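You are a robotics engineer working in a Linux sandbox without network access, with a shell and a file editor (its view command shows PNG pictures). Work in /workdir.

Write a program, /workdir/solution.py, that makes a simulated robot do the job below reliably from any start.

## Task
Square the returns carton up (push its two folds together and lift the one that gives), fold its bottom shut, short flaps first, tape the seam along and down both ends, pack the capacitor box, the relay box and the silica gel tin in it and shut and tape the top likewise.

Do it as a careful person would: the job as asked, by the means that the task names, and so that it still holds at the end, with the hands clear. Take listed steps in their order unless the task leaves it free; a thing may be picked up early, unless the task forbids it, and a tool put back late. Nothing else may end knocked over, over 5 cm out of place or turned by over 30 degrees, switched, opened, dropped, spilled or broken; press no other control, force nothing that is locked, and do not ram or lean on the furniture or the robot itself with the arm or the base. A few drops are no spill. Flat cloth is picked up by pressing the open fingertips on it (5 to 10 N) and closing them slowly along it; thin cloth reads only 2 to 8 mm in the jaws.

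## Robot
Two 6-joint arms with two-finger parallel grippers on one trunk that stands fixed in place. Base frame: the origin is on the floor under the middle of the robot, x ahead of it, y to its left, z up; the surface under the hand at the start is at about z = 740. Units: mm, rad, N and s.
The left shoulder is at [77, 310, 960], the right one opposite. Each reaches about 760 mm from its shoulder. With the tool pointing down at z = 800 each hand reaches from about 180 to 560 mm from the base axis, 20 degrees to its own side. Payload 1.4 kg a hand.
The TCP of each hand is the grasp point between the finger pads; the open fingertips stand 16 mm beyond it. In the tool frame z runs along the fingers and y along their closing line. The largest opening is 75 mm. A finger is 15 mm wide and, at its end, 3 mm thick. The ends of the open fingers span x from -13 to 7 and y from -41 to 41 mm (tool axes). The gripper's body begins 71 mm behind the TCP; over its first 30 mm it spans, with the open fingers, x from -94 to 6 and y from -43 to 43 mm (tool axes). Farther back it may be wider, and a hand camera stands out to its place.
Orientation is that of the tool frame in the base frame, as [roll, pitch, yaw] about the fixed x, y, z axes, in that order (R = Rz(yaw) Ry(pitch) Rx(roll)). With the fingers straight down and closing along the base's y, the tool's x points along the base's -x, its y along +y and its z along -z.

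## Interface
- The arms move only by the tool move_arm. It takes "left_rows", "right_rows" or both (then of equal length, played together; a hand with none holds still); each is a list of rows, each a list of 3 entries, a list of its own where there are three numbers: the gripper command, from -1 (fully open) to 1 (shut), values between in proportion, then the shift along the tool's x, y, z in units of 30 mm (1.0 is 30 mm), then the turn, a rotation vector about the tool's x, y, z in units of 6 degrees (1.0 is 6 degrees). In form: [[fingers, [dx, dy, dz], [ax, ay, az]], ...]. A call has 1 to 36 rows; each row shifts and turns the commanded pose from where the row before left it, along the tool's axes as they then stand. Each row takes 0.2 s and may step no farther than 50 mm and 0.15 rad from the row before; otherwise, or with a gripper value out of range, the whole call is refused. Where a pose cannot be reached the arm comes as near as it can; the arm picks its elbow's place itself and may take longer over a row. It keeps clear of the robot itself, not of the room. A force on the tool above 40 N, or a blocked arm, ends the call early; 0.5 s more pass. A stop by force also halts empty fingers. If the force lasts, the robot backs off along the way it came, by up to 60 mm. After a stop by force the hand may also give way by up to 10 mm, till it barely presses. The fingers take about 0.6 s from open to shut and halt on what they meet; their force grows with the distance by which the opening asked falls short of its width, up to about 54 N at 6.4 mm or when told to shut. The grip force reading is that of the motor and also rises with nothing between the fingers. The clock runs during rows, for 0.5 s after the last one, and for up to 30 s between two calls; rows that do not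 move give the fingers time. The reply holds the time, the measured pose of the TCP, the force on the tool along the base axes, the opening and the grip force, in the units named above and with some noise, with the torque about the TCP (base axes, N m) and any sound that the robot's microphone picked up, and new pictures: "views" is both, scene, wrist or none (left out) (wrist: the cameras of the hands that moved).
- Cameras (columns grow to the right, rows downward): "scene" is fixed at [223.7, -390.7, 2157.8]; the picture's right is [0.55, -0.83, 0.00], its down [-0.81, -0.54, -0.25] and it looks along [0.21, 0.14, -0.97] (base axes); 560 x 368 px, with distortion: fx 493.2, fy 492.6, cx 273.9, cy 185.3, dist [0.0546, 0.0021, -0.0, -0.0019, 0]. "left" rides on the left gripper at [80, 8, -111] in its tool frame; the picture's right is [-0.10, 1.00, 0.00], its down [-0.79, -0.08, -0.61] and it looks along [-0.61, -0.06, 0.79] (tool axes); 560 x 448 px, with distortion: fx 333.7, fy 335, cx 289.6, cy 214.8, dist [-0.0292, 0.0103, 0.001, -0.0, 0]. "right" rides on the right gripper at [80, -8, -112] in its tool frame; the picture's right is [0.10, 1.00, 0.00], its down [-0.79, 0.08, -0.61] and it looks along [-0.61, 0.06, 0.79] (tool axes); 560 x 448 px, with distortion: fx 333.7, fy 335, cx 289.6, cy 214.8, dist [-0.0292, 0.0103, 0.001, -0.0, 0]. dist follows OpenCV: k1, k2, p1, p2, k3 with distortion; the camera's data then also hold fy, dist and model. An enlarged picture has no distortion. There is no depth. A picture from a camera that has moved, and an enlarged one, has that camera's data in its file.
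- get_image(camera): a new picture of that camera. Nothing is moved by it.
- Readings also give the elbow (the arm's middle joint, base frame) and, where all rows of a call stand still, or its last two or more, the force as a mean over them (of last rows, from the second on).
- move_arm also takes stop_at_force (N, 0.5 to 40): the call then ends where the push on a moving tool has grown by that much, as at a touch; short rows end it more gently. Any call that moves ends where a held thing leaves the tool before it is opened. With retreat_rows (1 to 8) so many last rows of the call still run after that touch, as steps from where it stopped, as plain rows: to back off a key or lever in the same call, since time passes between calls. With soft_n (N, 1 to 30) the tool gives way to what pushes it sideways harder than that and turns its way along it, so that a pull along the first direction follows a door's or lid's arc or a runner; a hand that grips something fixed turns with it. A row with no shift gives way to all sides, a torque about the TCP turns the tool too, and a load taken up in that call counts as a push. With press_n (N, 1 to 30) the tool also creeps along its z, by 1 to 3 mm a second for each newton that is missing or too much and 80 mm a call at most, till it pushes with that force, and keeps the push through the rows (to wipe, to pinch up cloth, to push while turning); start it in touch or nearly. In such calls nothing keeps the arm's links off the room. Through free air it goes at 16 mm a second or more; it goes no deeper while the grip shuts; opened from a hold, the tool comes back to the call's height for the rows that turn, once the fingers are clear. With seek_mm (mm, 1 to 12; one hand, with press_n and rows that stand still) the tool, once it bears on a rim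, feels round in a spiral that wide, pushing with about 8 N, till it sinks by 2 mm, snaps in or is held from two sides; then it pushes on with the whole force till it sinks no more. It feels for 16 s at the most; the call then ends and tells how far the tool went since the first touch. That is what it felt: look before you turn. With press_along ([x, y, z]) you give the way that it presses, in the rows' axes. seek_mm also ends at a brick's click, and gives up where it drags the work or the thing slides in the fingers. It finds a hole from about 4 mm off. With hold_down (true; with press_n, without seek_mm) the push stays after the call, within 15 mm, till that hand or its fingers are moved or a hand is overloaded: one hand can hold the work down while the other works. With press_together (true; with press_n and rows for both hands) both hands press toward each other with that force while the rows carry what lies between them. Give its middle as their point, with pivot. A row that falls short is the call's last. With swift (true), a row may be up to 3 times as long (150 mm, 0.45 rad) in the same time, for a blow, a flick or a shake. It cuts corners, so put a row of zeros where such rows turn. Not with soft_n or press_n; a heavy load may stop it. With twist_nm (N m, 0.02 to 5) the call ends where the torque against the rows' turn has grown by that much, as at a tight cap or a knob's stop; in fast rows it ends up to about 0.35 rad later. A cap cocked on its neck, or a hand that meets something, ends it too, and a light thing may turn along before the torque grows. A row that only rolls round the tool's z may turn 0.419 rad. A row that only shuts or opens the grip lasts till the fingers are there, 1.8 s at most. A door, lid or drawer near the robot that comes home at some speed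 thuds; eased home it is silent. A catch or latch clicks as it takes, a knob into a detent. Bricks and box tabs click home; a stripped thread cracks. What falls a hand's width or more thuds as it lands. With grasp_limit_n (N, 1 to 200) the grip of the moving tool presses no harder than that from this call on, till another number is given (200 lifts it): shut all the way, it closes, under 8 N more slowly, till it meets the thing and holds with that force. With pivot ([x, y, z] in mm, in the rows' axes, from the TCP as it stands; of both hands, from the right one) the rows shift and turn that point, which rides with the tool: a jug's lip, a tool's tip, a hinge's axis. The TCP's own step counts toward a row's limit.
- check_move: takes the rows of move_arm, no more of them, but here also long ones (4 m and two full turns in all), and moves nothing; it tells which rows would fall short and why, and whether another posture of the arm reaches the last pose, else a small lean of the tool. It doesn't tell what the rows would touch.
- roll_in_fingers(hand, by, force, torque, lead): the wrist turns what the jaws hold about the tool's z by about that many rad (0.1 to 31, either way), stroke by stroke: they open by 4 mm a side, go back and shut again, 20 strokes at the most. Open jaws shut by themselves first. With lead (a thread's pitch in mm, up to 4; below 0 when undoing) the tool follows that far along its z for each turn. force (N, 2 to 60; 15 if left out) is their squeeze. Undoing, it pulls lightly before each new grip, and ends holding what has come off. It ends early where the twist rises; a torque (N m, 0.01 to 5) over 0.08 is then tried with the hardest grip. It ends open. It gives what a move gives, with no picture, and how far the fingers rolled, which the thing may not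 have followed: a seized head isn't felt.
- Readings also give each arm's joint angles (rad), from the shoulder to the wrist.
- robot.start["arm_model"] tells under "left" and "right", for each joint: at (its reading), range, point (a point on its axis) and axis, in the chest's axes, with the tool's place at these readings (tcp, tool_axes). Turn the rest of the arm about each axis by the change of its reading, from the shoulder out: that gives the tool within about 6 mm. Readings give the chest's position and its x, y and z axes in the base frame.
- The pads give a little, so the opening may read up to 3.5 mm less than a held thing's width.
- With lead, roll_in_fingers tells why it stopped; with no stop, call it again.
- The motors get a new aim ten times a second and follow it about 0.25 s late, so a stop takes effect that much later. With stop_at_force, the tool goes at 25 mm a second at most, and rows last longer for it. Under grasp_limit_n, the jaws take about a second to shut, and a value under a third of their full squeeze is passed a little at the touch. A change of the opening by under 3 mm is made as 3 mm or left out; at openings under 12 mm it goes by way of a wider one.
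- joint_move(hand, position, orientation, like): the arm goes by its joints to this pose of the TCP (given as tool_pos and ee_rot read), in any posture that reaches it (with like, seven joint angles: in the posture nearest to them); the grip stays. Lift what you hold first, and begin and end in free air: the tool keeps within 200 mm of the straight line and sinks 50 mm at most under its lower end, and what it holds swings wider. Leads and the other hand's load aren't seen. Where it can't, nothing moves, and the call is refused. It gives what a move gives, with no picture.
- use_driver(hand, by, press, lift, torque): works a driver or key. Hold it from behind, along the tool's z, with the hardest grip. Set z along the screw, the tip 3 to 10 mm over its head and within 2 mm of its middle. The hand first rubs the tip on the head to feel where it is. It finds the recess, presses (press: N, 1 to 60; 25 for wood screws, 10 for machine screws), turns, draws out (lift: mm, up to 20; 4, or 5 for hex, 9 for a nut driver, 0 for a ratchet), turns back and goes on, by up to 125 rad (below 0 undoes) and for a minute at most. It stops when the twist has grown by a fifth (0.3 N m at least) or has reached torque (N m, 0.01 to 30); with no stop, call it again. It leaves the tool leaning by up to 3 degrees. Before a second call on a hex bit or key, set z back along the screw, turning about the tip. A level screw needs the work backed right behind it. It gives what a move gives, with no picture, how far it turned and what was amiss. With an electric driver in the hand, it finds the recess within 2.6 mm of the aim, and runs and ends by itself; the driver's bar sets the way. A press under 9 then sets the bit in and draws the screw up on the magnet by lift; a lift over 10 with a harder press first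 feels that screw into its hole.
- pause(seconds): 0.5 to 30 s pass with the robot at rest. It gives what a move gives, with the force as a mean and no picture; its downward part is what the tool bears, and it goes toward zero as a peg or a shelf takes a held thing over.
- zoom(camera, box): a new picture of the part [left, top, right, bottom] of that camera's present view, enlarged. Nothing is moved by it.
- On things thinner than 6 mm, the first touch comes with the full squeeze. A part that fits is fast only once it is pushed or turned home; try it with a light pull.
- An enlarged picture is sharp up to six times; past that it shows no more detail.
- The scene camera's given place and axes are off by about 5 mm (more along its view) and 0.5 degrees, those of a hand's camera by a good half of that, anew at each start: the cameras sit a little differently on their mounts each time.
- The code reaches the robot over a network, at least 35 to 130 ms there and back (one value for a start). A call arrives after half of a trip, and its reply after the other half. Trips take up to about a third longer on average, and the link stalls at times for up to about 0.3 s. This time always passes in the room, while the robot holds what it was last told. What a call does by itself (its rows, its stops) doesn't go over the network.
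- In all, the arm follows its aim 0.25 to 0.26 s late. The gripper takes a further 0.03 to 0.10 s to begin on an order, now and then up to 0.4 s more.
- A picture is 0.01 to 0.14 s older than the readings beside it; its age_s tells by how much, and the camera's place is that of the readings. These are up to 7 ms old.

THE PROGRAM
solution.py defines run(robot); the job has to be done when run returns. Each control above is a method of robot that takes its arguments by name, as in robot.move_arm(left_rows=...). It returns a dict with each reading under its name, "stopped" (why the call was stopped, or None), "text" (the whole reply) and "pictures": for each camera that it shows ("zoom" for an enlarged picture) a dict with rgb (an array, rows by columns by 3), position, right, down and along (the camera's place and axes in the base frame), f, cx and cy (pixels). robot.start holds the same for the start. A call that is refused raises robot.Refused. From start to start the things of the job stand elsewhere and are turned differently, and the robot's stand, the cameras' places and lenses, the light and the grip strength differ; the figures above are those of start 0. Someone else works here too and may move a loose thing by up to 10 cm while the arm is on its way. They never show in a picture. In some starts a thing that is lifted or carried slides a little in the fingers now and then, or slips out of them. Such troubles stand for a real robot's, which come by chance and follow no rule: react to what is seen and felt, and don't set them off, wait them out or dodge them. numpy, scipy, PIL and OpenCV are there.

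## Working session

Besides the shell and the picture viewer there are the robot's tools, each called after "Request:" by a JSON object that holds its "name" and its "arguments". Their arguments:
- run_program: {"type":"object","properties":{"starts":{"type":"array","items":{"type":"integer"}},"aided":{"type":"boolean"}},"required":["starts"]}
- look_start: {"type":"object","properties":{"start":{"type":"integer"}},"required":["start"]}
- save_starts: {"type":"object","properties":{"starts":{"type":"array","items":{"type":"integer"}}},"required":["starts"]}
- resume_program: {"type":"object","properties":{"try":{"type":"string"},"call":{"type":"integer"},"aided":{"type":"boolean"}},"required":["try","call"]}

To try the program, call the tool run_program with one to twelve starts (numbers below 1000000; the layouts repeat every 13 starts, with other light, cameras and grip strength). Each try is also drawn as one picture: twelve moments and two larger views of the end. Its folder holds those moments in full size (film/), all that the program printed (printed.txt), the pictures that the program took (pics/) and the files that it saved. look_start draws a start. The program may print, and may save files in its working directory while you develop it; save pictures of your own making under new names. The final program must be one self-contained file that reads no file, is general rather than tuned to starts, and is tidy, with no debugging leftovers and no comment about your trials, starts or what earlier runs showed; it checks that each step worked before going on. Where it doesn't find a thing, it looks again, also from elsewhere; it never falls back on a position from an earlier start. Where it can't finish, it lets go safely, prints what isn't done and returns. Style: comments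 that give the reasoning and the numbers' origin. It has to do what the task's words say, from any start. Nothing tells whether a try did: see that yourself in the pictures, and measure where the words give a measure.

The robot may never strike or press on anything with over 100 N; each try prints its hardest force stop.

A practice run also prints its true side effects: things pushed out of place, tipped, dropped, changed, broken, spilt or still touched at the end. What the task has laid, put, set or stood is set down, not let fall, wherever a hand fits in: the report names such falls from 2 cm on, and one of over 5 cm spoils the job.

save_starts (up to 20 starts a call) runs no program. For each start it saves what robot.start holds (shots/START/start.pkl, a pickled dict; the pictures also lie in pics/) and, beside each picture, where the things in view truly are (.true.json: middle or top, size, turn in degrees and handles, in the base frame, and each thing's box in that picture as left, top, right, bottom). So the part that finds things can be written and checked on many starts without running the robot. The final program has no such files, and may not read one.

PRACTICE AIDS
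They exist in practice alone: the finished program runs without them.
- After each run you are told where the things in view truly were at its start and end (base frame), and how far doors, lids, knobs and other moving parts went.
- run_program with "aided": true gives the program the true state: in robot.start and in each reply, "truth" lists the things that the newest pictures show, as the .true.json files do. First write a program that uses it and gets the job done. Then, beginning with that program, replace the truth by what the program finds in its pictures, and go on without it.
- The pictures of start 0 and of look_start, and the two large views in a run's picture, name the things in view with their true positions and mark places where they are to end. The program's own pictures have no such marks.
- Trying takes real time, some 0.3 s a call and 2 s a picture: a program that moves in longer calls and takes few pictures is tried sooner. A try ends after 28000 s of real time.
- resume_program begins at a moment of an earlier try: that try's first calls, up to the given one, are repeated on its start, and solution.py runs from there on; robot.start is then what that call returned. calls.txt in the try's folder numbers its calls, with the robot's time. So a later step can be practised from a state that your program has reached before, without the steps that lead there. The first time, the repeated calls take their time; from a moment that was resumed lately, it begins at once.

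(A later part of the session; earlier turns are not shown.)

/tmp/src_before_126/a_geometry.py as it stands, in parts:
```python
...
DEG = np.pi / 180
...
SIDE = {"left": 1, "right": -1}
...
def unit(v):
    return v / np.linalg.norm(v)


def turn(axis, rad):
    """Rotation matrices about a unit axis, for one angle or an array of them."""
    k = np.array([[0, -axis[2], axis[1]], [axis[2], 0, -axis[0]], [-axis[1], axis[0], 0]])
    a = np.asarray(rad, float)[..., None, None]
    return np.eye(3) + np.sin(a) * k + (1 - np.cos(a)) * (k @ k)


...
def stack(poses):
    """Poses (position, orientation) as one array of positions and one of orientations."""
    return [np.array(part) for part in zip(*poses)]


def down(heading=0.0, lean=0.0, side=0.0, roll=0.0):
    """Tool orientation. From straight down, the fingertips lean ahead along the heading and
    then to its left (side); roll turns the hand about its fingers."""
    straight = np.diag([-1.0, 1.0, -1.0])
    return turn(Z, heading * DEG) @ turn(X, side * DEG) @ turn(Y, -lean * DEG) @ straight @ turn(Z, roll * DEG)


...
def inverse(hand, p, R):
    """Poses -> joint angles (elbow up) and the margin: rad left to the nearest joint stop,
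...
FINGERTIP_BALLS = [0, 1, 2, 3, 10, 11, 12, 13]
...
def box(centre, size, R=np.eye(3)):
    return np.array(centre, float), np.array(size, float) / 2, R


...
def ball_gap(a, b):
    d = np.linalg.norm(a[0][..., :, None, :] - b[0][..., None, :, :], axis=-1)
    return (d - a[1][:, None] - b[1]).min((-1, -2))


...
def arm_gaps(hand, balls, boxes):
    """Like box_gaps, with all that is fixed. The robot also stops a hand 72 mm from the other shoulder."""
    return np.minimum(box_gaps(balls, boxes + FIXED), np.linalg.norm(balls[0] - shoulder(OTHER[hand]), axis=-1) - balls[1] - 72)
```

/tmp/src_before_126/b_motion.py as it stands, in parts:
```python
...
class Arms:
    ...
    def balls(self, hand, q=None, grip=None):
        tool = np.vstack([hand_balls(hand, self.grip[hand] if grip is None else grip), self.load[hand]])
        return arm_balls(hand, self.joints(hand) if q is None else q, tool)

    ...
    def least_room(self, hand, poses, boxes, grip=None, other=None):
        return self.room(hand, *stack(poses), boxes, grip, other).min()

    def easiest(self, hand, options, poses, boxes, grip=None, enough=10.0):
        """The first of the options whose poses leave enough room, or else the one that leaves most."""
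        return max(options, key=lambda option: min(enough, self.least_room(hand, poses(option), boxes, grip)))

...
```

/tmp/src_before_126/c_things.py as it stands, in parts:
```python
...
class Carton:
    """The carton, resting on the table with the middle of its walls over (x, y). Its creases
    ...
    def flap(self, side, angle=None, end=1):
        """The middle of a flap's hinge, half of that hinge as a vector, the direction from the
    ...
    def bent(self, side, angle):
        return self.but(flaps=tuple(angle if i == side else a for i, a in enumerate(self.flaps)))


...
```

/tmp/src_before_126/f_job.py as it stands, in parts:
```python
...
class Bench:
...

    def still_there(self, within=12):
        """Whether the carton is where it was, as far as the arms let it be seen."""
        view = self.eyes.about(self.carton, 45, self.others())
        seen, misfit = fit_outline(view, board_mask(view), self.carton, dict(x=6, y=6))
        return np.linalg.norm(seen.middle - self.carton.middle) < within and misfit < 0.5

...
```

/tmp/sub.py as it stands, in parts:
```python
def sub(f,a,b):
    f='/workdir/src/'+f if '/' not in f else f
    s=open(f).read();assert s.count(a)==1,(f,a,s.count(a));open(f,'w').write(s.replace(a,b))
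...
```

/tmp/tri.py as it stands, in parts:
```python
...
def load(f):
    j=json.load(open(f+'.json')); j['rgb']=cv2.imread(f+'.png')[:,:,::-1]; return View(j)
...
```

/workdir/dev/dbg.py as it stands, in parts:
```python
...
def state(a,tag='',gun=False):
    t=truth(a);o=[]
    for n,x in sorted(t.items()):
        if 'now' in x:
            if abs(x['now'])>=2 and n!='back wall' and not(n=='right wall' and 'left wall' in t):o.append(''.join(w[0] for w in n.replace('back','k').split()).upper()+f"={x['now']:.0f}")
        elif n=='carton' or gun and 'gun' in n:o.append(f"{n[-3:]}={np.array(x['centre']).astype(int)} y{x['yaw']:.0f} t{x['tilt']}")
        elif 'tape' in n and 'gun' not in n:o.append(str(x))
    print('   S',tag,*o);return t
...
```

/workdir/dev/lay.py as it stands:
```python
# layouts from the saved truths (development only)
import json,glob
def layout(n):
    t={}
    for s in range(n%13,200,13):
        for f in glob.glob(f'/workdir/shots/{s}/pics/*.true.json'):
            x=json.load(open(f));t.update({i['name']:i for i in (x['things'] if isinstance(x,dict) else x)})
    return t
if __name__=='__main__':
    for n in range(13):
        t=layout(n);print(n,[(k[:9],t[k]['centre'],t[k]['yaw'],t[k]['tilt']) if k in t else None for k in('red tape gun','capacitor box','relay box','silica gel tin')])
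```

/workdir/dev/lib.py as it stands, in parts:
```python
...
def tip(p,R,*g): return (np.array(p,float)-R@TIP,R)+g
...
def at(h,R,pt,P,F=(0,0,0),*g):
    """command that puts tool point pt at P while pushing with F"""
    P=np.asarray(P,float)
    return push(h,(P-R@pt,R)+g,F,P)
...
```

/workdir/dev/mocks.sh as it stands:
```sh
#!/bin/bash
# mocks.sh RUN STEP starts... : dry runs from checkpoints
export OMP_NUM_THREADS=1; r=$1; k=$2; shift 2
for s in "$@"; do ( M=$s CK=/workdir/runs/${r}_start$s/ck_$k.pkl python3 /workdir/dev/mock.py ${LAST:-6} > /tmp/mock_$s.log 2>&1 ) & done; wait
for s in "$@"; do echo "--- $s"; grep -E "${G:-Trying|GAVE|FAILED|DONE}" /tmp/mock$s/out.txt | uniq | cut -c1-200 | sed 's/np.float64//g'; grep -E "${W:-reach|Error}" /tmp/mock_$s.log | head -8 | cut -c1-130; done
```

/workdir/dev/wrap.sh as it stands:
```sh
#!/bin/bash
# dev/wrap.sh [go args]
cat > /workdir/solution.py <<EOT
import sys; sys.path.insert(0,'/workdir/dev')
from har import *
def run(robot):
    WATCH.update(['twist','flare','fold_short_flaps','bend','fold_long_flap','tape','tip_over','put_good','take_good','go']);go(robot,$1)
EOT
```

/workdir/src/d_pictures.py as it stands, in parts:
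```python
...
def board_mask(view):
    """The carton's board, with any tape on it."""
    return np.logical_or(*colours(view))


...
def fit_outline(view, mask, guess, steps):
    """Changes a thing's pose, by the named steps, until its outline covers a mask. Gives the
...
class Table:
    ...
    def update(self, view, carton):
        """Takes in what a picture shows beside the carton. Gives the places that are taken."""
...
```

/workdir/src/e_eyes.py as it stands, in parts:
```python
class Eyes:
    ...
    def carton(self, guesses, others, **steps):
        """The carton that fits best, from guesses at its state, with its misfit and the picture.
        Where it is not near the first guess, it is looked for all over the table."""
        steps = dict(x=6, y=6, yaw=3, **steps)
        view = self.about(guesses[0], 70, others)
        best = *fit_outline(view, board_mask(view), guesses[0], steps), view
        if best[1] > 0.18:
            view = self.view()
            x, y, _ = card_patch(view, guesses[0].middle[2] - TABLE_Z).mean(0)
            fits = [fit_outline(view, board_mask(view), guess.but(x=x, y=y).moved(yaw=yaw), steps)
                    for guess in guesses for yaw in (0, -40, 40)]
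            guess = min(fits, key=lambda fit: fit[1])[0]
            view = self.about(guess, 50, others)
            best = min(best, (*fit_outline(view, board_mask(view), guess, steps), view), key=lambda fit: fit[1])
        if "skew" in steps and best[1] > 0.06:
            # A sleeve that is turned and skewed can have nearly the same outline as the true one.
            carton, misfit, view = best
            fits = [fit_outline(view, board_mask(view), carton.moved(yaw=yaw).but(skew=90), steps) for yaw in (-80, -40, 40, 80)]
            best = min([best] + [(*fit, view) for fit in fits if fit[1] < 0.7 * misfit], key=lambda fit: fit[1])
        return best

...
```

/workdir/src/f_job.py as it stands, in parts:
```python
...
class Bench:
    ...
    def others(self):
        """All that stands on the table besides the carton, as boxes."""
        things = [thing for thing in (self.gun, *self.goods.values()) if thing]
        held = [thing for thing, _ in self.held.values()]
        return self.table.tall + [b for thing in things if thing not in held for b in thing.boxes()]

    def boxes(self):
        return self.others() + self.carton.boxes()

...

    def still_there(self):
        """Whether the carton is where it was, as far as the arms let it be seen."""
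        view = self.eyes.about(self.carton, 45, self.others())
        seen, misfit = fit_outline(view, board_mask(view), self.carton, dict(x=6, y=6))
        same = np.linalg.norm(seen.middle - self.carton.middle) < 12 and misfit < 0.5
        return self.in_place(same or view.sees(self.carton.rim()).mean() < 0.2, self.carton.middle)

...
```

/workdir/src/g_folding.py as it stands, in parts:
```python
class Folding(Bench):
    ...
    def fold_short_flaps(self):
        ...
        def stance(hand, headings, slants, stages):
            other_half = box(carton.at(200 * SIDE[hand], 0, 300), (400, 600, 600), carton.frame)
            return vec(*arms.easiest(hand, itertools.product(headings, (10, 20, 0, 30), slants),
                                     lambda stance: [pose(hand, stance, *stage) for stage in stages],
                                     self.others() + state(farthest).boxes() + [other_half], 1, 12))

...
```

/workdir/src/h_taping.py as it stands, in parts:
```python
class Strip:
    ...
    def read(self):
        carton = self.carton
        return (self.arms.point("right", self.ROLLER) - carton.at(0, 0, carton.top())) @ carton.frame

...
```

View /tmp/a.png

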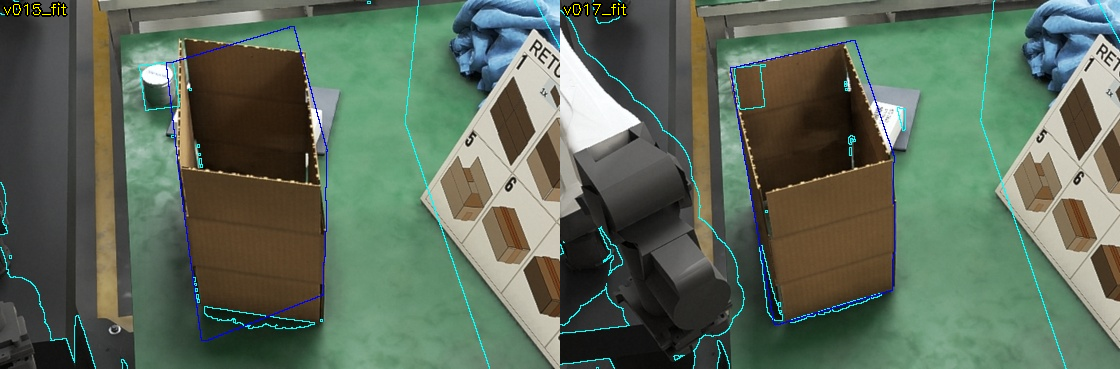

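```bash
cd /workdir; cat > /tmp/e2.py <<'EOF'
import sys
sys.path.insert(0,'dev')
from sub import *
sub('f_job.py','''    def still_there(self):
        """Whether the carton is where it was, as far as the arms let it be seen."""''','''    def still_there(self, within=12):
        """Whether the carton is where it was, as far as the arms let it be seen."""''')
sub('f_job.py','''self.carton.middle) < 12 and misfit < 0.5''','''self.carton.middle) < within and misfit < 0.5''')
EOF
python3 /tmp/e2.py; sed -n 115,142p src/d_pictures.py; cat > /tmp/t1.py <<'EOF'
import sys;sys.path.insert(0,'/workdir/dev')
from dbg import *
v=pickle.load(open('/workdir/runs/126_start524/v015_fit.pkl','rb'))
m=board_mask(v);st=dict(x=6,y=6,yaw=3,skew=8)
for c in (Carton(402,-229,1,90,107),Carton(402,-229,1,90,73),Carton(402,-229,1,90,90),Carton(412,-227,-5,90,75),Carton(402,-229,-39,90,90),Carton(402,-229,41,90,90)):
    r=fit_outline(v,m,c,st);print({k:round(float(x)) for k,x in r[0].state.items() if k in('x','y','yaw','skew')},round(r[1],3))
EOF
OMP_NUM_THREADS=1 python3 /tmp/t1.py
```

```text
def best_of(cost, steps, rounds=2):
    """The offsets, in the order of `steps`, that a simplex search finds to cost least."""
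    best = np.zeros(len(steps))
    for scale in 0.3 ** np.arange(rounds):
        simplex = best + np.vstack([0 * best, scale * np.eye(len(steps))])
        best = minimize(lambda x: cost(x * steps), best, method="Nelder-Mead",
                        options=dict(initial_simplex=simplex, xatol=0.03, fatol=np.inf, maxfev=50 * len(steps))).x
    return best * steps


def fit_outline(view, mask, guess, steps):
    """Changes a thing's pose, by the named steps, until its outline covers a mask. Gives the
    thing and its misfit: the area where the two differ, as a share of its own."""
    votes = np.where(view.hidden, 0, np.where(mask, 1, -1)).astype(np.float32)

    def shape(by):
        return guess.moved(**dict(zip(steps, by)))

    def cost(by):
        return -cv2.sumElems(cv2.bitwise_and(votes, votes, mask=view.drawn(shape(by).outline())))[0]

    thing = shape(best_of(cost, vec(*steps.values())))
    inside = view.drawn(thing.outline()) > 0
    near = cv2.dilate(inside.astype(np.uint8), np.ones((41, 41))) > 0
    wrong = (inside & (votes < 0)).sum() + (near & ~inside & (votes > 0)).sum()
    return thing, (wrong + 1) / ((inside & (votes > 0)).sum() + 1)


{'x': 402, 'y': -232, 'yaw': 0, 'skew': 108} 0.136
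{'x': 403, 'y': -230, 'yaw': -3, 'skew': 66} 0.053
{'x': 403, 'y': -229, 'yaw': -3, 'skew': 66} 0.053
{'x': 403, 'y': -228, 'yaw': -3, 'skew': 66} 0.054
{'x': 408, 'y': -217, 'yaw': -32, 'skew': 49} 0.254
{'x': 405, 'y': -238, 'yaw': 37, 'skew': 135} 0.188
```

```bash
cd /workdir; cat > /tmp/e3.py <<'EOF'
import sys
sys.path.insert(0,'dev')
from sub import *
sub('e_eyes.py','for yaw in (-80, -40, 40, 80)]','for yaw in range(-80, 81, 40)]')
EOF
python3 /tmp/e3.py; dev/wrap.sh "last=5"; W=Error dev/mocks.sh 126 4 563 524 502; G="WARN|Trying|GAVE|FAILED|DONE|fold_short" W="reach" dev/mocks.sh 126 4 563; python3 dev/ck.py 126 563 4; python3 dev/ck.py 126 17 1
```

```text
--- 563
FAILED fold the bottom's short flaps ValueError("could not convert string to float: 'Error'")
GAVE UP fold the bottom's short flaps
mock end ValueError: could not convert 
ValueError: could not convert string to float: 'Error'
--- 524
FAILED fold the bottom's short flaps ValueError("could not convert string to float: 'Error'")
GAVE UP fold the bottom's short flaps
mock end ValueError: could not convert 
ValueError: could not convert string to float: 'Error'
--- 502
FAILED fold the bottom's short flaps ValueError("could not convert string to float: 'Error'")
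GAVE UP fold the bottom's short flaps
mock end ValueError: could not convert 
ValueError: could not convert string to float: 'Error'
--- 563
FAILED fold the bottom's short flaps ValueError("could not convert string to float: 'reach'")
GAVE UP fold the bottom's short flaps
ValueError: could not convert string to float: 'reach'
call 131 clock 274.3 ['131 275.0 s check_move\n']
call 53 clock 81.3 ['53 81.4 s get_image\n']
```

```bash
cd /workdir; grep -n "environ" dev/mock.py dev/dbg.py dev/har.py | cut -c1-200; sed -i 's/\${W:-reach|Error}/${WW:-Error}/' dev/mocks.sh; dev/mocks.sh 126 4 563 524 502; grep -h "fold_short\|WARN" /tmp/mock563/out.txt | head; grep -c "WARN reach" /tmp/mock_563.log
```

```text
dev/mock.py:31:            if rows:r[h+'_grip_width']=max(37.5*(1-g),float(os.environ.get('W',3)))
dev/mock.py:41:    d='/tmp/mock'+os.environ.get('M','');os.makedirs(d,exist_ok=True);os.chdir(d)
dev/dbg.py:64:    if os.getcwd()=='/tmp/mock':return int(os.environ.get('V',0))
dev/har.py:70:    Eyes.carton=lambda s,g,o,**k:(g[0].but(skew=float(os.environ.get('SK',70))) if g[0].skew==70 else g[0],0.,None);dbg.flap_angle=lambda v,c,s:c.flaps[s];dbg.pitch_of=lambda v,c:c.pitch
dev/har.py:104:    if robot.start['clock']>1 or MOCK and os.environ.get('CK'):
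dev/har.py:105:        f=os.environ.get('CK') or find_ck(robot.start)
--- 563
--- 524
--- 502
  fold_short_flaps:351 t=312 | l [ 419 -204  887] e=[ 1  1 -1] F=[0 0 0] w=3.0 | r [ 427 -336  888] e=[-1  1  0] F=[ 1 -1  0] w=3.0
WARN reach right -0.03 [-21.5  33.1  64.8  89.8  40.4 -53.4]
  fold_short_flaps:353 t=315 | l [ 419 -195  977] e=[ 1  1 -1] F=[0 0 0] w=3.0 | r [ 428 -345  978] e=[-1  0  0] F=[ 1 -1  0] w=3.0
WARN reach right 0.01 [-22.3  31.7  65.3  88.   39.1 -51.6]
2
```

Request:
{"name": "resume_program", "arguments": {"try": "126_start563", "call": 131, "aided": true}}

```text
start 563: the program ran to its end; ended at 436 s after 65 calls; force stops 0; side effects: none; picture: runs/127_start563/film.png
truly, at the start (base frame, mm): returns carton middle [429.0, -274.0, 742.0], turned -98.0 degrees; capacitor box middle [499.0, -38.0, 769.0], turned -115.0 degrees; returns carton inside top [385.0, -268.0, 828.0], turned -98.0 degrees; relay box middle [448.0, 64.0, 766.0], turned -110.0 degrees; silica gel tin middle [293.0, 137.0, 763.0], turned 147.0 degrees; returns carton front bottom flap middle [336.0, -261.0, 742.0], turned to 0.0 degrees (shut 90.0, open 0.0); returns carton left bottom flap middle [345.0, -227.0, 749.0], turned to 0.0 degrees (shut 90.0, open 0.0); returns carton back bottom flap middle [312.0, -429.0, 752.0], turned to 0.0 degrees (shut 90.0, open 0.0); returns carton left wall middle [434.0, -239.0, 749.0], turned to 2.0 degrees (shut 90.0, open 0.0); returns carton right bottom flap middle [311.0, -464.0, 745.0], turned to -0.0 degrees (shut 90.0, open 0.0); returns carton back wall middle [405.0, -442.0, 752.0], turned to 178.0 degrees (shut 90.0, open 0.0); returns carton left top flap middle [523.0, -252.0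, 749.0], turned to 0.0 degrees (shut 90.0, open 0.0); returns carton front top flap middle [522.0, -288.0, 742.0], turned to 0.0 degrees (shut 90.0, open 0.0); returns carton back top flap middle [498.0, -456.0, 752.0], turned to 0.0 degrees (shut 90.0, open 0.0); returns board middle [446.0, 65.0, 744.0], turned -110.0 degrees
truly, at the end (base frame, mm): returns carton middle [327.0, -262.0, 876.0], turned -91.0 degrees; capacitor box middle [499.0, -38.0, 769.0], turned -115.0 degrees; returns carton inside top [414.0, -265.0, 921.0], turned -91.0 degrees; relay box middle [448.0, 64.0, 766.0], turned -110.0 degrees; silica gel tin middle [293.0, 137.0, 763.0], turned 147.0 degrees; returns board middle [446.0, 65.0, 744.0], turned -110.0 degrees; returns carton left wall middle [417.0, -146.0, 876.0], turned to 87.8 degrees (shut 90.0, open 0.0); returns carton right bottom flap middle [413.0, -347.0, 924.0], turned to 88.9 degrees (shut 90.0, open 0.0); returns carton front bottom flap middle [319.0, -262.0, 969.0], turned to -11.4 degrees (shut 90.0, open 0.0); returns carton left bottom flap middle [414.0, -189.0, 927.0], turned to 85.6 degrees (shut 90.0, open 0.0); red tape gun middle [442.0, -699.0, 769.0], turned 9.0 degrees; returns carton left top flap middle [417.0, -146.0, 787.0], turned to 0.0 degrees (shut 90.0, open 0.0)
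truly, parts that move: returns carton front bottom flap turns from 90 (shut) to 0 (open) degrees: 0 at the start, -27.5 to 0.1 on the way, -11.4 at the end; returns carton left bottom flap turns from 90 (shut) to 0 (open) degrees: 0 at the start, -20 to 93.5 on the way, 85.6 at the end; returns carton back bottom flap turns from 90 (shut) to 0 (open) degrees: 0 at the start, -11.8 to 90.3 on the way, 50.6 at the end; returns carton left wall turns from 90 (shut) to 0 (open) degrees: 2 at the start, 2 to 129.3 on the way, 87.8 at the end; returns carton right bottom flap turns from 90 (shut) to 0 (open) degrees: -0 at the start, -3.2 to 102.3 on the way, 88.9 at the end; returns carton back wall turns from 90 (shut) to 0 (open) degrees: 178 at the start, 50.7 to 178 on the way, 92.2 at the end; returns carton left top flap turns from 90 (shut) to 0 (open) degrees: 0 at the start, 0 to 0 on the way, 0 at the end; returns carton front top flap turns from 90 (shut) to 0 (open) degrees: 0 at the start, -3.4 to 5.9 on the way, -0 at the end
```

```bash
cd /workdir; grep -E "^== |Trying|GAVE|FAILED|DONE|folded|WARN" runs/127_start563/out.txt | cut -c1-160; cat solution.py; ls runs | tail -3
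```

```text
== 4 fold the bottom's short flaps call=131 t=274 real=0 cpu=1
WARN reach right -0.07 [ -17.4   18.3   82.    80.2   31.5 -122.7]
      folded 3 75
      folded 1 52
      folded 3 75
      folded 1 52
== 5 fold the bottom's far flap call=157 t=352 real=102 cpu=9
      folded 2 52
      folded 2 52
import sys; sys.path.insert(0,'/workdir/dev')
from har import *
def run(robot):
    WATCH.update(['twist','flare','fold_short_flaps','bend','fold_long_flap','tape','tip_over','put_good','take_good','go']);go(robot,last=5)
126_start574
126_start578
127_start563
```

```bash
cd /workdir; grep -n -B3 -A6 "WARN" runs/127_start563/out.txt | cut -c1-220; dev/wrap.sh "last=2"
```

```text
17-   fit v024_fit C(430,-274,y3,p90,s85) 0.019
18-  fold_short_flaps:351 t=320 | l [ 426 -219  934] e=[ 2 -1  3] F=[ 3 -1  4] | r [ 437 -331  932] e=[0 0 2] F=[ 1 -1  4]
19-   T  [ 352 -279  876] y3 t90 mid=[ 439. -278.] FBF=-12 LBF=88 LW=88 RBF=88
20:WARN reach right -0.07 [ -17.4   18.3   82.    80.2   31.5 -122.7]
21-   | right hand out of reach, approached as far as the arm can: row 8 (row 8: joint 6 at its end (1 is at the shoulder); short by 7.0 mm and 0.017 rad)
22-  fold_short_flaps:353 STOP t=343 | l [ 426 -216  949] e=[0 0 0] F=[1 0 1] | r [ 436 -331  943] e=[0 0 0] F=[-2  0  0]
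23-   T  [ 352 -279  876] y3 t90 mid=[ 439. -278.] FBF=-12 LBF=74 LW=87 RBF=77
24-   fit v025_fit C(435,-278,y4,p90,s86) 0.035
25-  look t=352 C(435,-278,y4,p90,s86)
26-   T  [ 354 -277  876] y3 t90 mid=[ 441. -277.] FBF=-12 LBF=52 LW=87 RBF=52
```

```bash
cd /workdir; cat > /tmp/t2.py <<'EOF'
import sys;sys.path.insert(0,'/workdir/dev')
from dbg import *
import glob
def load(f):
    job,n,k,_=pickle.load(open(f,'rb'));JOINT_ERRORS.update(job.JE);return job
def test(job,carton,farthest,H,T,S):
    arms=job.arms;aside=np.clip(0.7*(90-carton.skew),-19,19)
    def state(angle):return carton.but(skew=np.interp(angle,(0,25),(carton.skew,90))).bent(LEFT,angle).bent(RIGHT,angle)
    def pose(hand,stance,angle,off=3.0):
        heading,tilt,slant=stance
        hinge,half,out,normal=state(angle).flap(LEFT if hand=='left' else RIGHT)
        R=turn(carton.v,-SIDE[hand]*slant*DEG)@turn(carton.u,tilt*DEG)@down(carton.yaw-heading*SIDE[hand])
        return tip(hand,R,hinge+66*out-off*normal+aside*unit(half))
    o=[]
    for hand in HANDS:
        other_half=box(carton.at(200*SIDE[hand],0,300),(400,600,600),carton.frame)
        res=[]
        for st in itertools.product(H,T,S):
            ps=[pose(hand,st,*s) for s in ((65,30),(90,),(farthest,))]
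            r=arms.least_room(hand,ps,job.others()+state(farthest).boxes()+[other_half],1)
            res.append((round(min(r,12),1),round(100*inverse(hand,*stack(ps))[1].min()),st))
        res.sort(key=lambda r:-r[0]);o.append(res[:4])
    return o
job=load('/workdir/runs/126_start563/ck_4.pkl')
print(np.degrees(JOINT_ERRORS['right']).round(1),LOW/DEG,HIGH/DEG)
c=Carton(430,-274,3,90,85)
for r in test(job,c,125,(60,75,90,45,105,30),(10,20,0,30),(20,10,30,40)):print(r)
for r in test(job,c,125,range(15,106,5),range(-10,41,5),range(0,51,5)):print(r)
EOF
OMP_NUM_THREADS=1 python3 /tmp/t2.py
```

```text
[-0.8 -0.1  0.1  0.2  2.1 -0.8] [-147.8  -88.     2.   -88.   -88.  -118. ] [147.8 118.  175.   88.   88.  118. ]
[(np.float64(1.5), 2, (75, 20, 40)), (np.float64(1.3), 3, (90, 20, 40)), (np.float64(-0.1), 2, (60, 20, 40)), (np.float64(-2.4), 2, (45, 20, 40))]
[(np.float64(-7.0), -7, (105, 10, 30)), (np.float64(-8.0), 55, (30, 30, 40)), (np.float64(-8.2), -6, (30, 10, 40)), (np.float64(-9.4), 27, (60, 20, 40))]
[(np.float64(2.7), 3, (85, 20, 40)), (np.float64(2.1), 2, (80, 20, 40)), (np.float64(1.5), 2, (75, 20, 40)), (np.float64(1.3), 3, (90, 20, 40))]
[(np.float64(-5.9), 21, (90, 25, 50)), (np.float64(-5.9), 3, (95, 20, 50)), (np.float64(-6.0), 54, (15, 30, 40)), (np.float64(-6.0), 12, (95, 25, 50))]
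```

```bash
cd /workdir; cat >> /tmp/t2.py <<'EOF'
print()
for x,y,yaw,sk in ((450,-190,5,90),(435,-228,2,90),(420,-265,-1,90),(420,-265,-1,82),(420,-265,-1,98),(430,-285,3,85),(405,-280,-4,95),(440,-280,-3,90)):
    r=test(job,Carton(x,y,yaw,90,sk),125,(60,75,90,45,105,30),(10,20,0,30),(20,10,30,40))
    print(x,y,yaw,sk);[print('    ',[(float(a),b,c) for a,b,c in q]) for q in r]
EOF
OMP_NUM_THREADS=1 python3 /tmp/t2.py | tail -25
```

```text
450 -190 5 90
     [(7.4, 8, (90, 20, 30)), (6.2, 6, (75, 20, 30)), (5.7, 6, (45, 20, 30)), (5.4, 5, (60, 20, 30))]
     [(9.8, 25, (90, 10, 30)), (9.2, 23, (75, 10, 30)), (8.8, 52, (75, 20, 30)), (7.6, 21, (60, 10, 30))]
435 -228 2 90
     [(2.9, 5, (90, 10, 40)), (2.1, 17, (90, 20, 40)), (1.8, 3, (75, 10, 40)), (1.5, 15, (75, 20, 40))]
     [(9.8, 24, (90, 10, 30)), (9.2, 22, (75, 10, 30)), (8.8, 50, (75, 20, 30)), (7.6, 20, (60, 10, 30))]
420 -265 -1 90
     [(2.1, 7, (90, 20, 40)), (1.5, 5, (75, 20, 40)), (-0.1, 4, (60, 20, 40)), (-0.7, -1, (105, 10, 40))]
     [(8.9, 21, (90, 10, 30)), (8.6, 20, (75, 10, 30)), (7.6, 18, (60, 10, 30)), (6.4, 44, (60, 20, 30))]
420 -265 -1 82
     [(1.5, 7, (75, 20, 40)), (-0.1, 6, (60, 20, 40)), (-0.7, 9, (90, 20, 40)), (-1.0, 1, (105, 10, 40))]
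     [(8.6, 21, (90, 10, 30)), (8.4, 19, (75, 10, 30)), (7.6, 18, (60, 10, 30)), (7.2, 44, (60, 20, 30))]
420 -265 -1 98
     [(2.1, 6, (90, 20, 40)), (1.5, 4, (75, 20, 40)), (-0.1, 3, (60, 20, 40)), (-0.7, 14, (60, 30, 40))]
     [(9.0, 21, (90, 10, 30)), (8.9, 20, (75, 10, 30)), (7.6, 19, (60, 10, 30)), (6.2, 17, (45, 10, 30))]
430 -285 3 85
     [(-0.6, -1, (90, 20, 40)), (-2.0, -2, (75, 20, 40)), (-2.3, -2, (60, 20, 40)), (-2.4, -1, (45, 20, 40))]
     [(-5.7, -6, (105, 0, 20)), (-9.7, -10, (105, 20, 40)), (-10.4, -10, (105, 10, 30)), (-16.2, 52, (30, 30, 40))]
405 -280 -4 95
     [(2.1, 4, (90, 20, 40)), (1.4, 1, (75, 20, 40)), (-0.1, 0, (60, 20, 40)), (-0.7, 12, (60, 30, 40))]
     [(8.6, 21, (75, 10, 30)), (8.2, 22, (90, 10, 30)), (7.6, 20, (60, 10, 30)), (6.2, 19, (45, 10, 30))]
440 -280 -3 90
     [(-1.4, 4, (60, 30, 40)), (-2.8, 5, (45, 30, 40)), (-4.4, -4, (90, 20, 40)), (-4.9, 6, (30, 30, 40))]
     [(9.8, 19, (90, 10, 30)), (9.2, 18, (75, 10, 30)), (7.6, 16, (60, 10, 30)), (7.4, 45, (75, 20, 30))]
```

```bash
cd /workdir; cat > /tmp/t3.py <<'EOF'
exec(open('/tmp/t2.py').read().split("job=load")[0])
job=load('/workdir/runs/126_start563/ck_4.pkl');arms=job.arms
carton=Carton(430,-280,3,90,85);farthest=125;hand='right'
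aside=np.clip(0.7*(90-carton.skew),-19,19)
def state(angle):return carton.but(skew=np.interp(angle,(0,25),(carton.skew,90))).bent(LEFT,angle).bent(RIGHT,angle)
def pose(hand,stance,angle,off=3.0):
    heading,tilt,slant=stance
    hinge,half,out,normal=state(angle).flap(LEFT if hand=='left' else RIGHT)
    R=turn(carton.v,-SIDE[hand]*slant*DEG)@turn(carton.u,tilt*DEG)@down(carton.yaw-heading*SIDE[hand])
    return tip(hand,R,hinge+66*out-off*normal+aside*unit(half))
other_half=box(carton.at(200*SIDE[hand],0,300),(400,600,600),carton.frame)
boxes=job.others()+state(farthest).boxes()+[other_half]
print(len(job.others()),len(job.table.tall))
for st in ((90,10,30),(60,20,30)):
  ps=[pose(hand,st,*s) for s in ((65,30),(90,),(farthest,))]
  q,sp=inverse(hand,*stack(ps));print(st,sp.round(2),np.degrees(q).round())
  b=arms.balls(hand,q,1)
  for i,bx in enumerate(boxes):
    g=np.delete(arm_gaps(hand,b,[bx]),FINGERTIP_BALLS,-1)
    if g.min()<8:print('  box',i,bx[0].round(),bx[1].round(),g.min(-1).round(),g.argmin(-1))
EOF
OMP_NUM_THREADS=1 python3 /tmp/t3.py; awk '/^def arm_gaps/{f=1} f{print} /return/{if(f)exit}' src/a_geometry.py; awk '/^def arm_balls/{f=1} f{print} /return/{if(f)exit}' src/a_geometry.py
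```

```text
7 1
(90, 10, 30) [0.1 0.2 0.2] [[ -18.   21.   78.   82.   31. -108.]
 [ -15.   19.   92.   68.   31. -105.]
 [ -16.   22.   97.   61.   31. -107.]]
  box 19 [ 420.  -80. 1040.] [200. 300. 300.] [-17. -19. -19.] [36 36 36]
(60, 20, 30) [0.3 0.6 0.7] [[-19.  16.  86.  68.  34. -73.]
 [-16.  15.  99.  54.  34. -70.]
 [-18.  18. 104.  47.  34. -72.]]
  box 9 [ 435. -367.  899.] [85.  2. 42.] [81. 44.  7.] [37  7  7]
  box 19 [ 420.  -80. 1040.] [200. 300. 300.] [-17. -20. -17.] [35 35 35]
def arm_gaps(hand, balls, boxes):
    """Like box_gaps, with all that is fixed. The robot also stops a hand 72 mm from the other shoulder."""
    return np.minimum(box_gaps(balls, boxes + FIXED), np.linalg.norm(balls[0] - shoulder(OTHER[hand]), axis=-1) - balls[1] - 72)
def arm_balls(hand, q, tool_balls):
    """Centres (..., n, 3) and radii of the balls that stand for an arm with its hand."""
    p, R, joints, axes = forward(hand, q)
    tool = p[..., None, :] + tool_balls[:, :3] @ np.swapaxes(R, -1, -2)
    links = [joints[a] + (joints[b] - joints[a]) * t for a, b, t, _ in LINK_BALLS]
    motor = [joints[4] + axes[4] * out for out in (35, 62)]  # the wrist's yaw motor stands out by 90 mm
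    radii = np.r_[tool_balls[:, 3], [r for *_, r in LINK_BALLS], 33, 33]
    return np.concatenate([tool, np.stack(links + motor, -2)], -2), radii
```

```bash
cd /workdir; cat > /tmp/t3.py <<'EOF'
exec(open('/tmp/t2.py').read().split("job=load")[0])
job=load('/workdir/runs/126_start563/ck_4.pkl');arms=job.arms
def trial(carton,depth,farthest=125):
    aside=np.clip(0.7*(90-carton.skew),-19,19)
    def state(angle):return carton.but(skew=np.interp(angle,(0,25),(carton.skew,90))).bent(LEFT,angle).bent(RIGHT,angle)
    def pose(hand,stance,angle,off=3.0):
        heading,tilt,slant=stance
        hinge,half,out,normal=state(angle).flap(LEFT if hand=='left' else RIGHT)
        R=turn(carton.v,-SIDE[hand]*slant*DEG)@turn(carton.u,tilt*DEG)@down(carton.yaw-heading*SIDE[hand])
        return tip(hand,R,hinge+66*out-off*normal+aside*unit(half))
    def stance(hand,headings,slants,stages):
        other_half=box(carton.at(200*SIDE[hand],0,300),(400,depth,600),carton.frame)
        return vec(*arms.easiest(hand,itertools.product(headings,(10,20,0,30),slants),lambda st:[pose(hand,st,*s) for s in stages],job.others()+state(farthest).boxes()+[other_half],1,12))
    first={h:stance(h,(0,15),(30,40,20),((0,45),(0,),(30,),(55,))) for h in HANDS}
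    last={h:stance(h,(60,75,90,45,105,30),(20,10,30,40),((65,30),(90,),(farthest,))) for h in HANDS}
    A=np.linspace(0,farthest,14);B={};sp={}
    for h in HANDS:
        ps=[pose(h,first[h]+np.interp(a,(55,95),(0,1))*(last[h]-first[h]),a) for a in A]+[pose(h,last[h],65),pose(h,last[h],65,30)]
        q,s=inverse(h,*stack(ps));B[h]=arms.balls(h,q,1);sp[h]=round(100*s.min())
    return [first[h].astype(int).tolist() for h in HANDS],[last[h].astype(int).tolist() for h in HANDS],sp,round(ball_gap(B['left'],B['right']).min())
for x,y,yaw,sk in ((450,-190,5,90),(465,-175,8,90),(435,-228,2,90),(420,-265,-1,90),(430,-274,3,85),(430,-285,3,85),(405,-280,-4,95),(440,-280,-3,90),(410,-275,4,90)):
    print(x,y,yaw,sk)
    for d in (600,200):print('   ',d,*trial(Carton(x,y,yaw,90,sk),d))
EOF
OMP_NUM_THREADS=1 python3 /tmp/t3.py
```

```text
450 -190 5 90
    600 [[0, 10, 40], [0, 20, 30]] [[90, 20, 30], [90, 10, 30]] {'left': 8, 'right': 25} 29
    200 [[0, 10, 40], [0, 20, 30]] [[90, 20, 30], [90, 10, 30]] {'left': 8, 'right': 25} 29
465 -175 8 90
    600 [[0, 10, 40], [0, 20, 20]] [[75, 20, 30], [90, 10, 30]] {'left': 7, 'right': 20} 31
    200 [[0, 10, 40], [0, 20, 20]] [[75, 20, 30], [90, 10, 30]] {'left': 7, 'right': 20} 31
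435 -228 2 90
    600 [[0, 20, 40], [0, 20, 30]] [[90, 10, 40], [90, 10, 30]] {'left': 5, 'right': 24} 48
    200 [[0, 20, 40], [0, 20, 30]] [[90, 10, 40], [90, 10, 30]] {'left': 5, 'right': 24} 48
420 -265 -1 90
    600 [[0, 20, 40], [0, 30, 30]] [[90, 20, 40], [90, 10, 30]] {'left': 7, 'right': 21} 46
    200 [[0, 20, 40], [0, 20, 20]] [[90, 20, 40], [90, 10, 30]] {'left': 7, 'right': 21} 46
430 -274 3 85
    600 [[0, 20, 40], [0, 30, 40]] [[75, 20, 40], [105, 10, 30]] {'left': 2, 'right': -7} 50
    200 [[0, 20, 40], [0, 20, 20]] [[75, 20, 40], [90, 10, 30]] {'left': 2, 'right': 12} 50
430 -285 3 85
    600 [[0, 30, 40], [0, 30, 40]] [[90, 20, 40], [105, 0, 20]] {'left': -1, 'right': -6} 35
    200 [[0, 30, 40], [0, 30, 30]] [[90, 20, 40], [90, 10, 30]] {'left': -1, 'right': 10} 48
405 -280 -4 95
    600 [[0, 30, 40], [0, 20, 30]] [[90, 20, 40], [75, 10, 30]] {'left': 4, 'right': 21} 48
    200 [[0, 30, 40], [0, 20, 30]] [[90, 20, 40], [90, 10, 30]] {'left': 4, 'right': 22} 45
440 -280 -3 90
    600 [[0, 30, 40], [0, 20, 20]] [[60, 30, 40], [90, 10, 30]] {'left': 4, 'right': 19} 52
    200 [[0, 30, 40], [0, 20, 20]] [[60, 30, 40], [90, 10, 30]] {'left': 4, 'right': 19} 52
410 -275 4 90
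    600 [[0, 20, 40], [0, 30, 40]] [[90, 20, 40], [105, 0, 20]] {'left': 7, 'right': -6} 34
    200 [[0, 20, 40], [0, 20, 20]] [[90, 20, 40], [90, 10, 30]] {'left': 7, 'right': 12} 46
```

```bash
cd /workdir; cat > /tmp/e4.py <<'EOF'
import sys
sys.path.insert(0,'dev')
from sub import *
sub('g_folding.py','(400, 600, 600), carton.frame)','(400, 200, 600), carton.frame)')
EOF
python3 /tmp/e4.py; grep -n "other_half" src/*.py; dev/wrap.sh "last=2"; head -3 runs/126_start17/calls.txt; sed -n 50,56p runs/126_start17/calls.txt | cut -c1-100
```

```text
src/g_folding.py:331:            other_half = box(carton.at(200 * SIDE[hand], 0, 300), (400, 200, 600), carton.frame)
src/g_folding.py:334:                                     self.others() + state(farthest).boxes() + [other_half], 1, 12))
1 4.3 s move_arm
2 4.4 s get_image
3 4.5 s get_image
50 78.9 s move_arm
51 79.0 s get_image
52 81.3 s move_arm
53 81.4 s get_image
54 102.0 s move_arm
55 103.0 s move_arm
56 103.0 s zoom
```

Request:
{"name": "resume_program", "arguments": {"try": "126_start17", "call": 53, "aided": true}}

```text
start 17: the program ran to its end; ended at 562 s after 207 calls; force stops 0; side effects: none; picture: runs/128_start17/film.png
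truly, at the start (base frame, mm): returns carton middle [429.0, -274.0, 742.0], turned -98.0 degrees; capacitor box middle [499.0, -38.0, 769.0], turned -115.0 degrees; returns carton inside top [385.0, -268.0, 828.0], turned -98.0 degrees; relay box middle [448.0, 64.0, 766.0], turned -110.0 degrees; silica gel tin middle [293.0, 137.0, 763.0], turned 147.0 degrees; returns carton left bottom flap middle [345.0, -227.0, 749.0], turned to 0.0 degrees (shut 90.0, open 0.0); returns carton front bottom flap middle [336.0, -261.0, 742.0], turned to 0.0 degrees (shut 90.0, open 0.0); returns carton left wall middle [434.0, -239.0, 749.0], turned to 2.0 degrees (shut 90.0, open 0.0); returns carton back bottom flap middle [312.0, -429.0, 752.0], turned to 0.0 degrees (shut 90.0, open 0.0); returns carton back wall middle [405.0, -442.0, 752.0], turned to 178.0 degrees (shut 90.0, open 0.0); returns carton left top flap middle [523.0, -252.0, 749.0], turned to 0.0 degrees (shut 90.0, open 0.0); returns carton front top flap middle [522.0, -288.0, 742.0], turned to 0.0 degrees (shut 90.0, open 0.0); returns carton back top flap middle [498.0, -456.0, 752.0], turned to 0.0 degrees (shut 90.0, open 0.0); returns board middle [446.0, 65.0, 744.0], turned -110.0 degrees
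truly, at the end (base frame, mm): returns carton middle [387.0, -258.0, 742.0], turned -67.0 degrees; capacitor box middle [499.0, -38.0, 769.0], turned -115.0 degrees; returns carton inside top [346.0, -275.0, 828.0], turned -67.0 degrees; relay box middle [448.0, 64.0, 766.0], turned -110.0 degrees; silica gel tin middle [293.0, 137.0, 763.0], turned 147.0 degrees; returns board middle [446.0, 65.0, 744.0], turned -110.0 degrees; returns carton back bottom flap middle [365.0, -450.0, 751.0], turned to 0.3 degrees (shut 90.0, open 0.0); returns carton right bottom flap middle [382.0, -481.0, 745.0], turned to 0.0 degrees (shut 90.0, open 0.0); returns carton front bottom flap middle [300.0, -294.0, 742.0], turned to 0.0 degrees (shut 90.0, open 0.0); returns carton left bottom flap middle [290.0, -260.0, 748.0], turned to 0.3 degrees (shut 90.0, open 0.0); red tape gun middle [442.0, -699.0, 769.0], turned 9.0 degrees; returns carton back wall middle [452.0, -415.0, 752.0], turned to 178.0 degrees (shut 90.0, open 0.0)
truly, parts that move: returns carton left bottom flap turns from 90 (shut) to 0 (open) degrees: 0 at the start, -0.3 to 0.4 on the way, 0.3 at the end; returns carton front bottom flap turns from 90 (shut) to 0 (open) degrees: 0 at the start, 0 to 0.4 on the way, 0 at the end; returns carton left wall turns from 90 (shut) to 0 (open) degrees: 2 at the start, 2 to 15.1 on the way, 2 at the end; returns carton back bottom flap turns from 90 (shut) to 0 (open) degrees: 0 at the start, -0.1 to 0.3 on the way, 0.3 at the end; returns carton back wall turns from 90 (shut) to 0 (open) degrees: 178 at the start, 164.9 to 178 on the way, 178 at the end; returns carton left top flap turns from 90 (shut) to 0 (open) degrees: 0 at the start, -0.3 to 0 on the way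, -0.1 at the end; returns carton front top flap turns from 90 (shut) to 0 (open) degrees: 0 at the start, 0 to 0.4 on the way, 0.4 at the end; returns carton back top flap turns from 90 (shut) to 0 (open) degrees: 0 at the start, -0.1 to 0.5 on the way, 0.4 at the end
```

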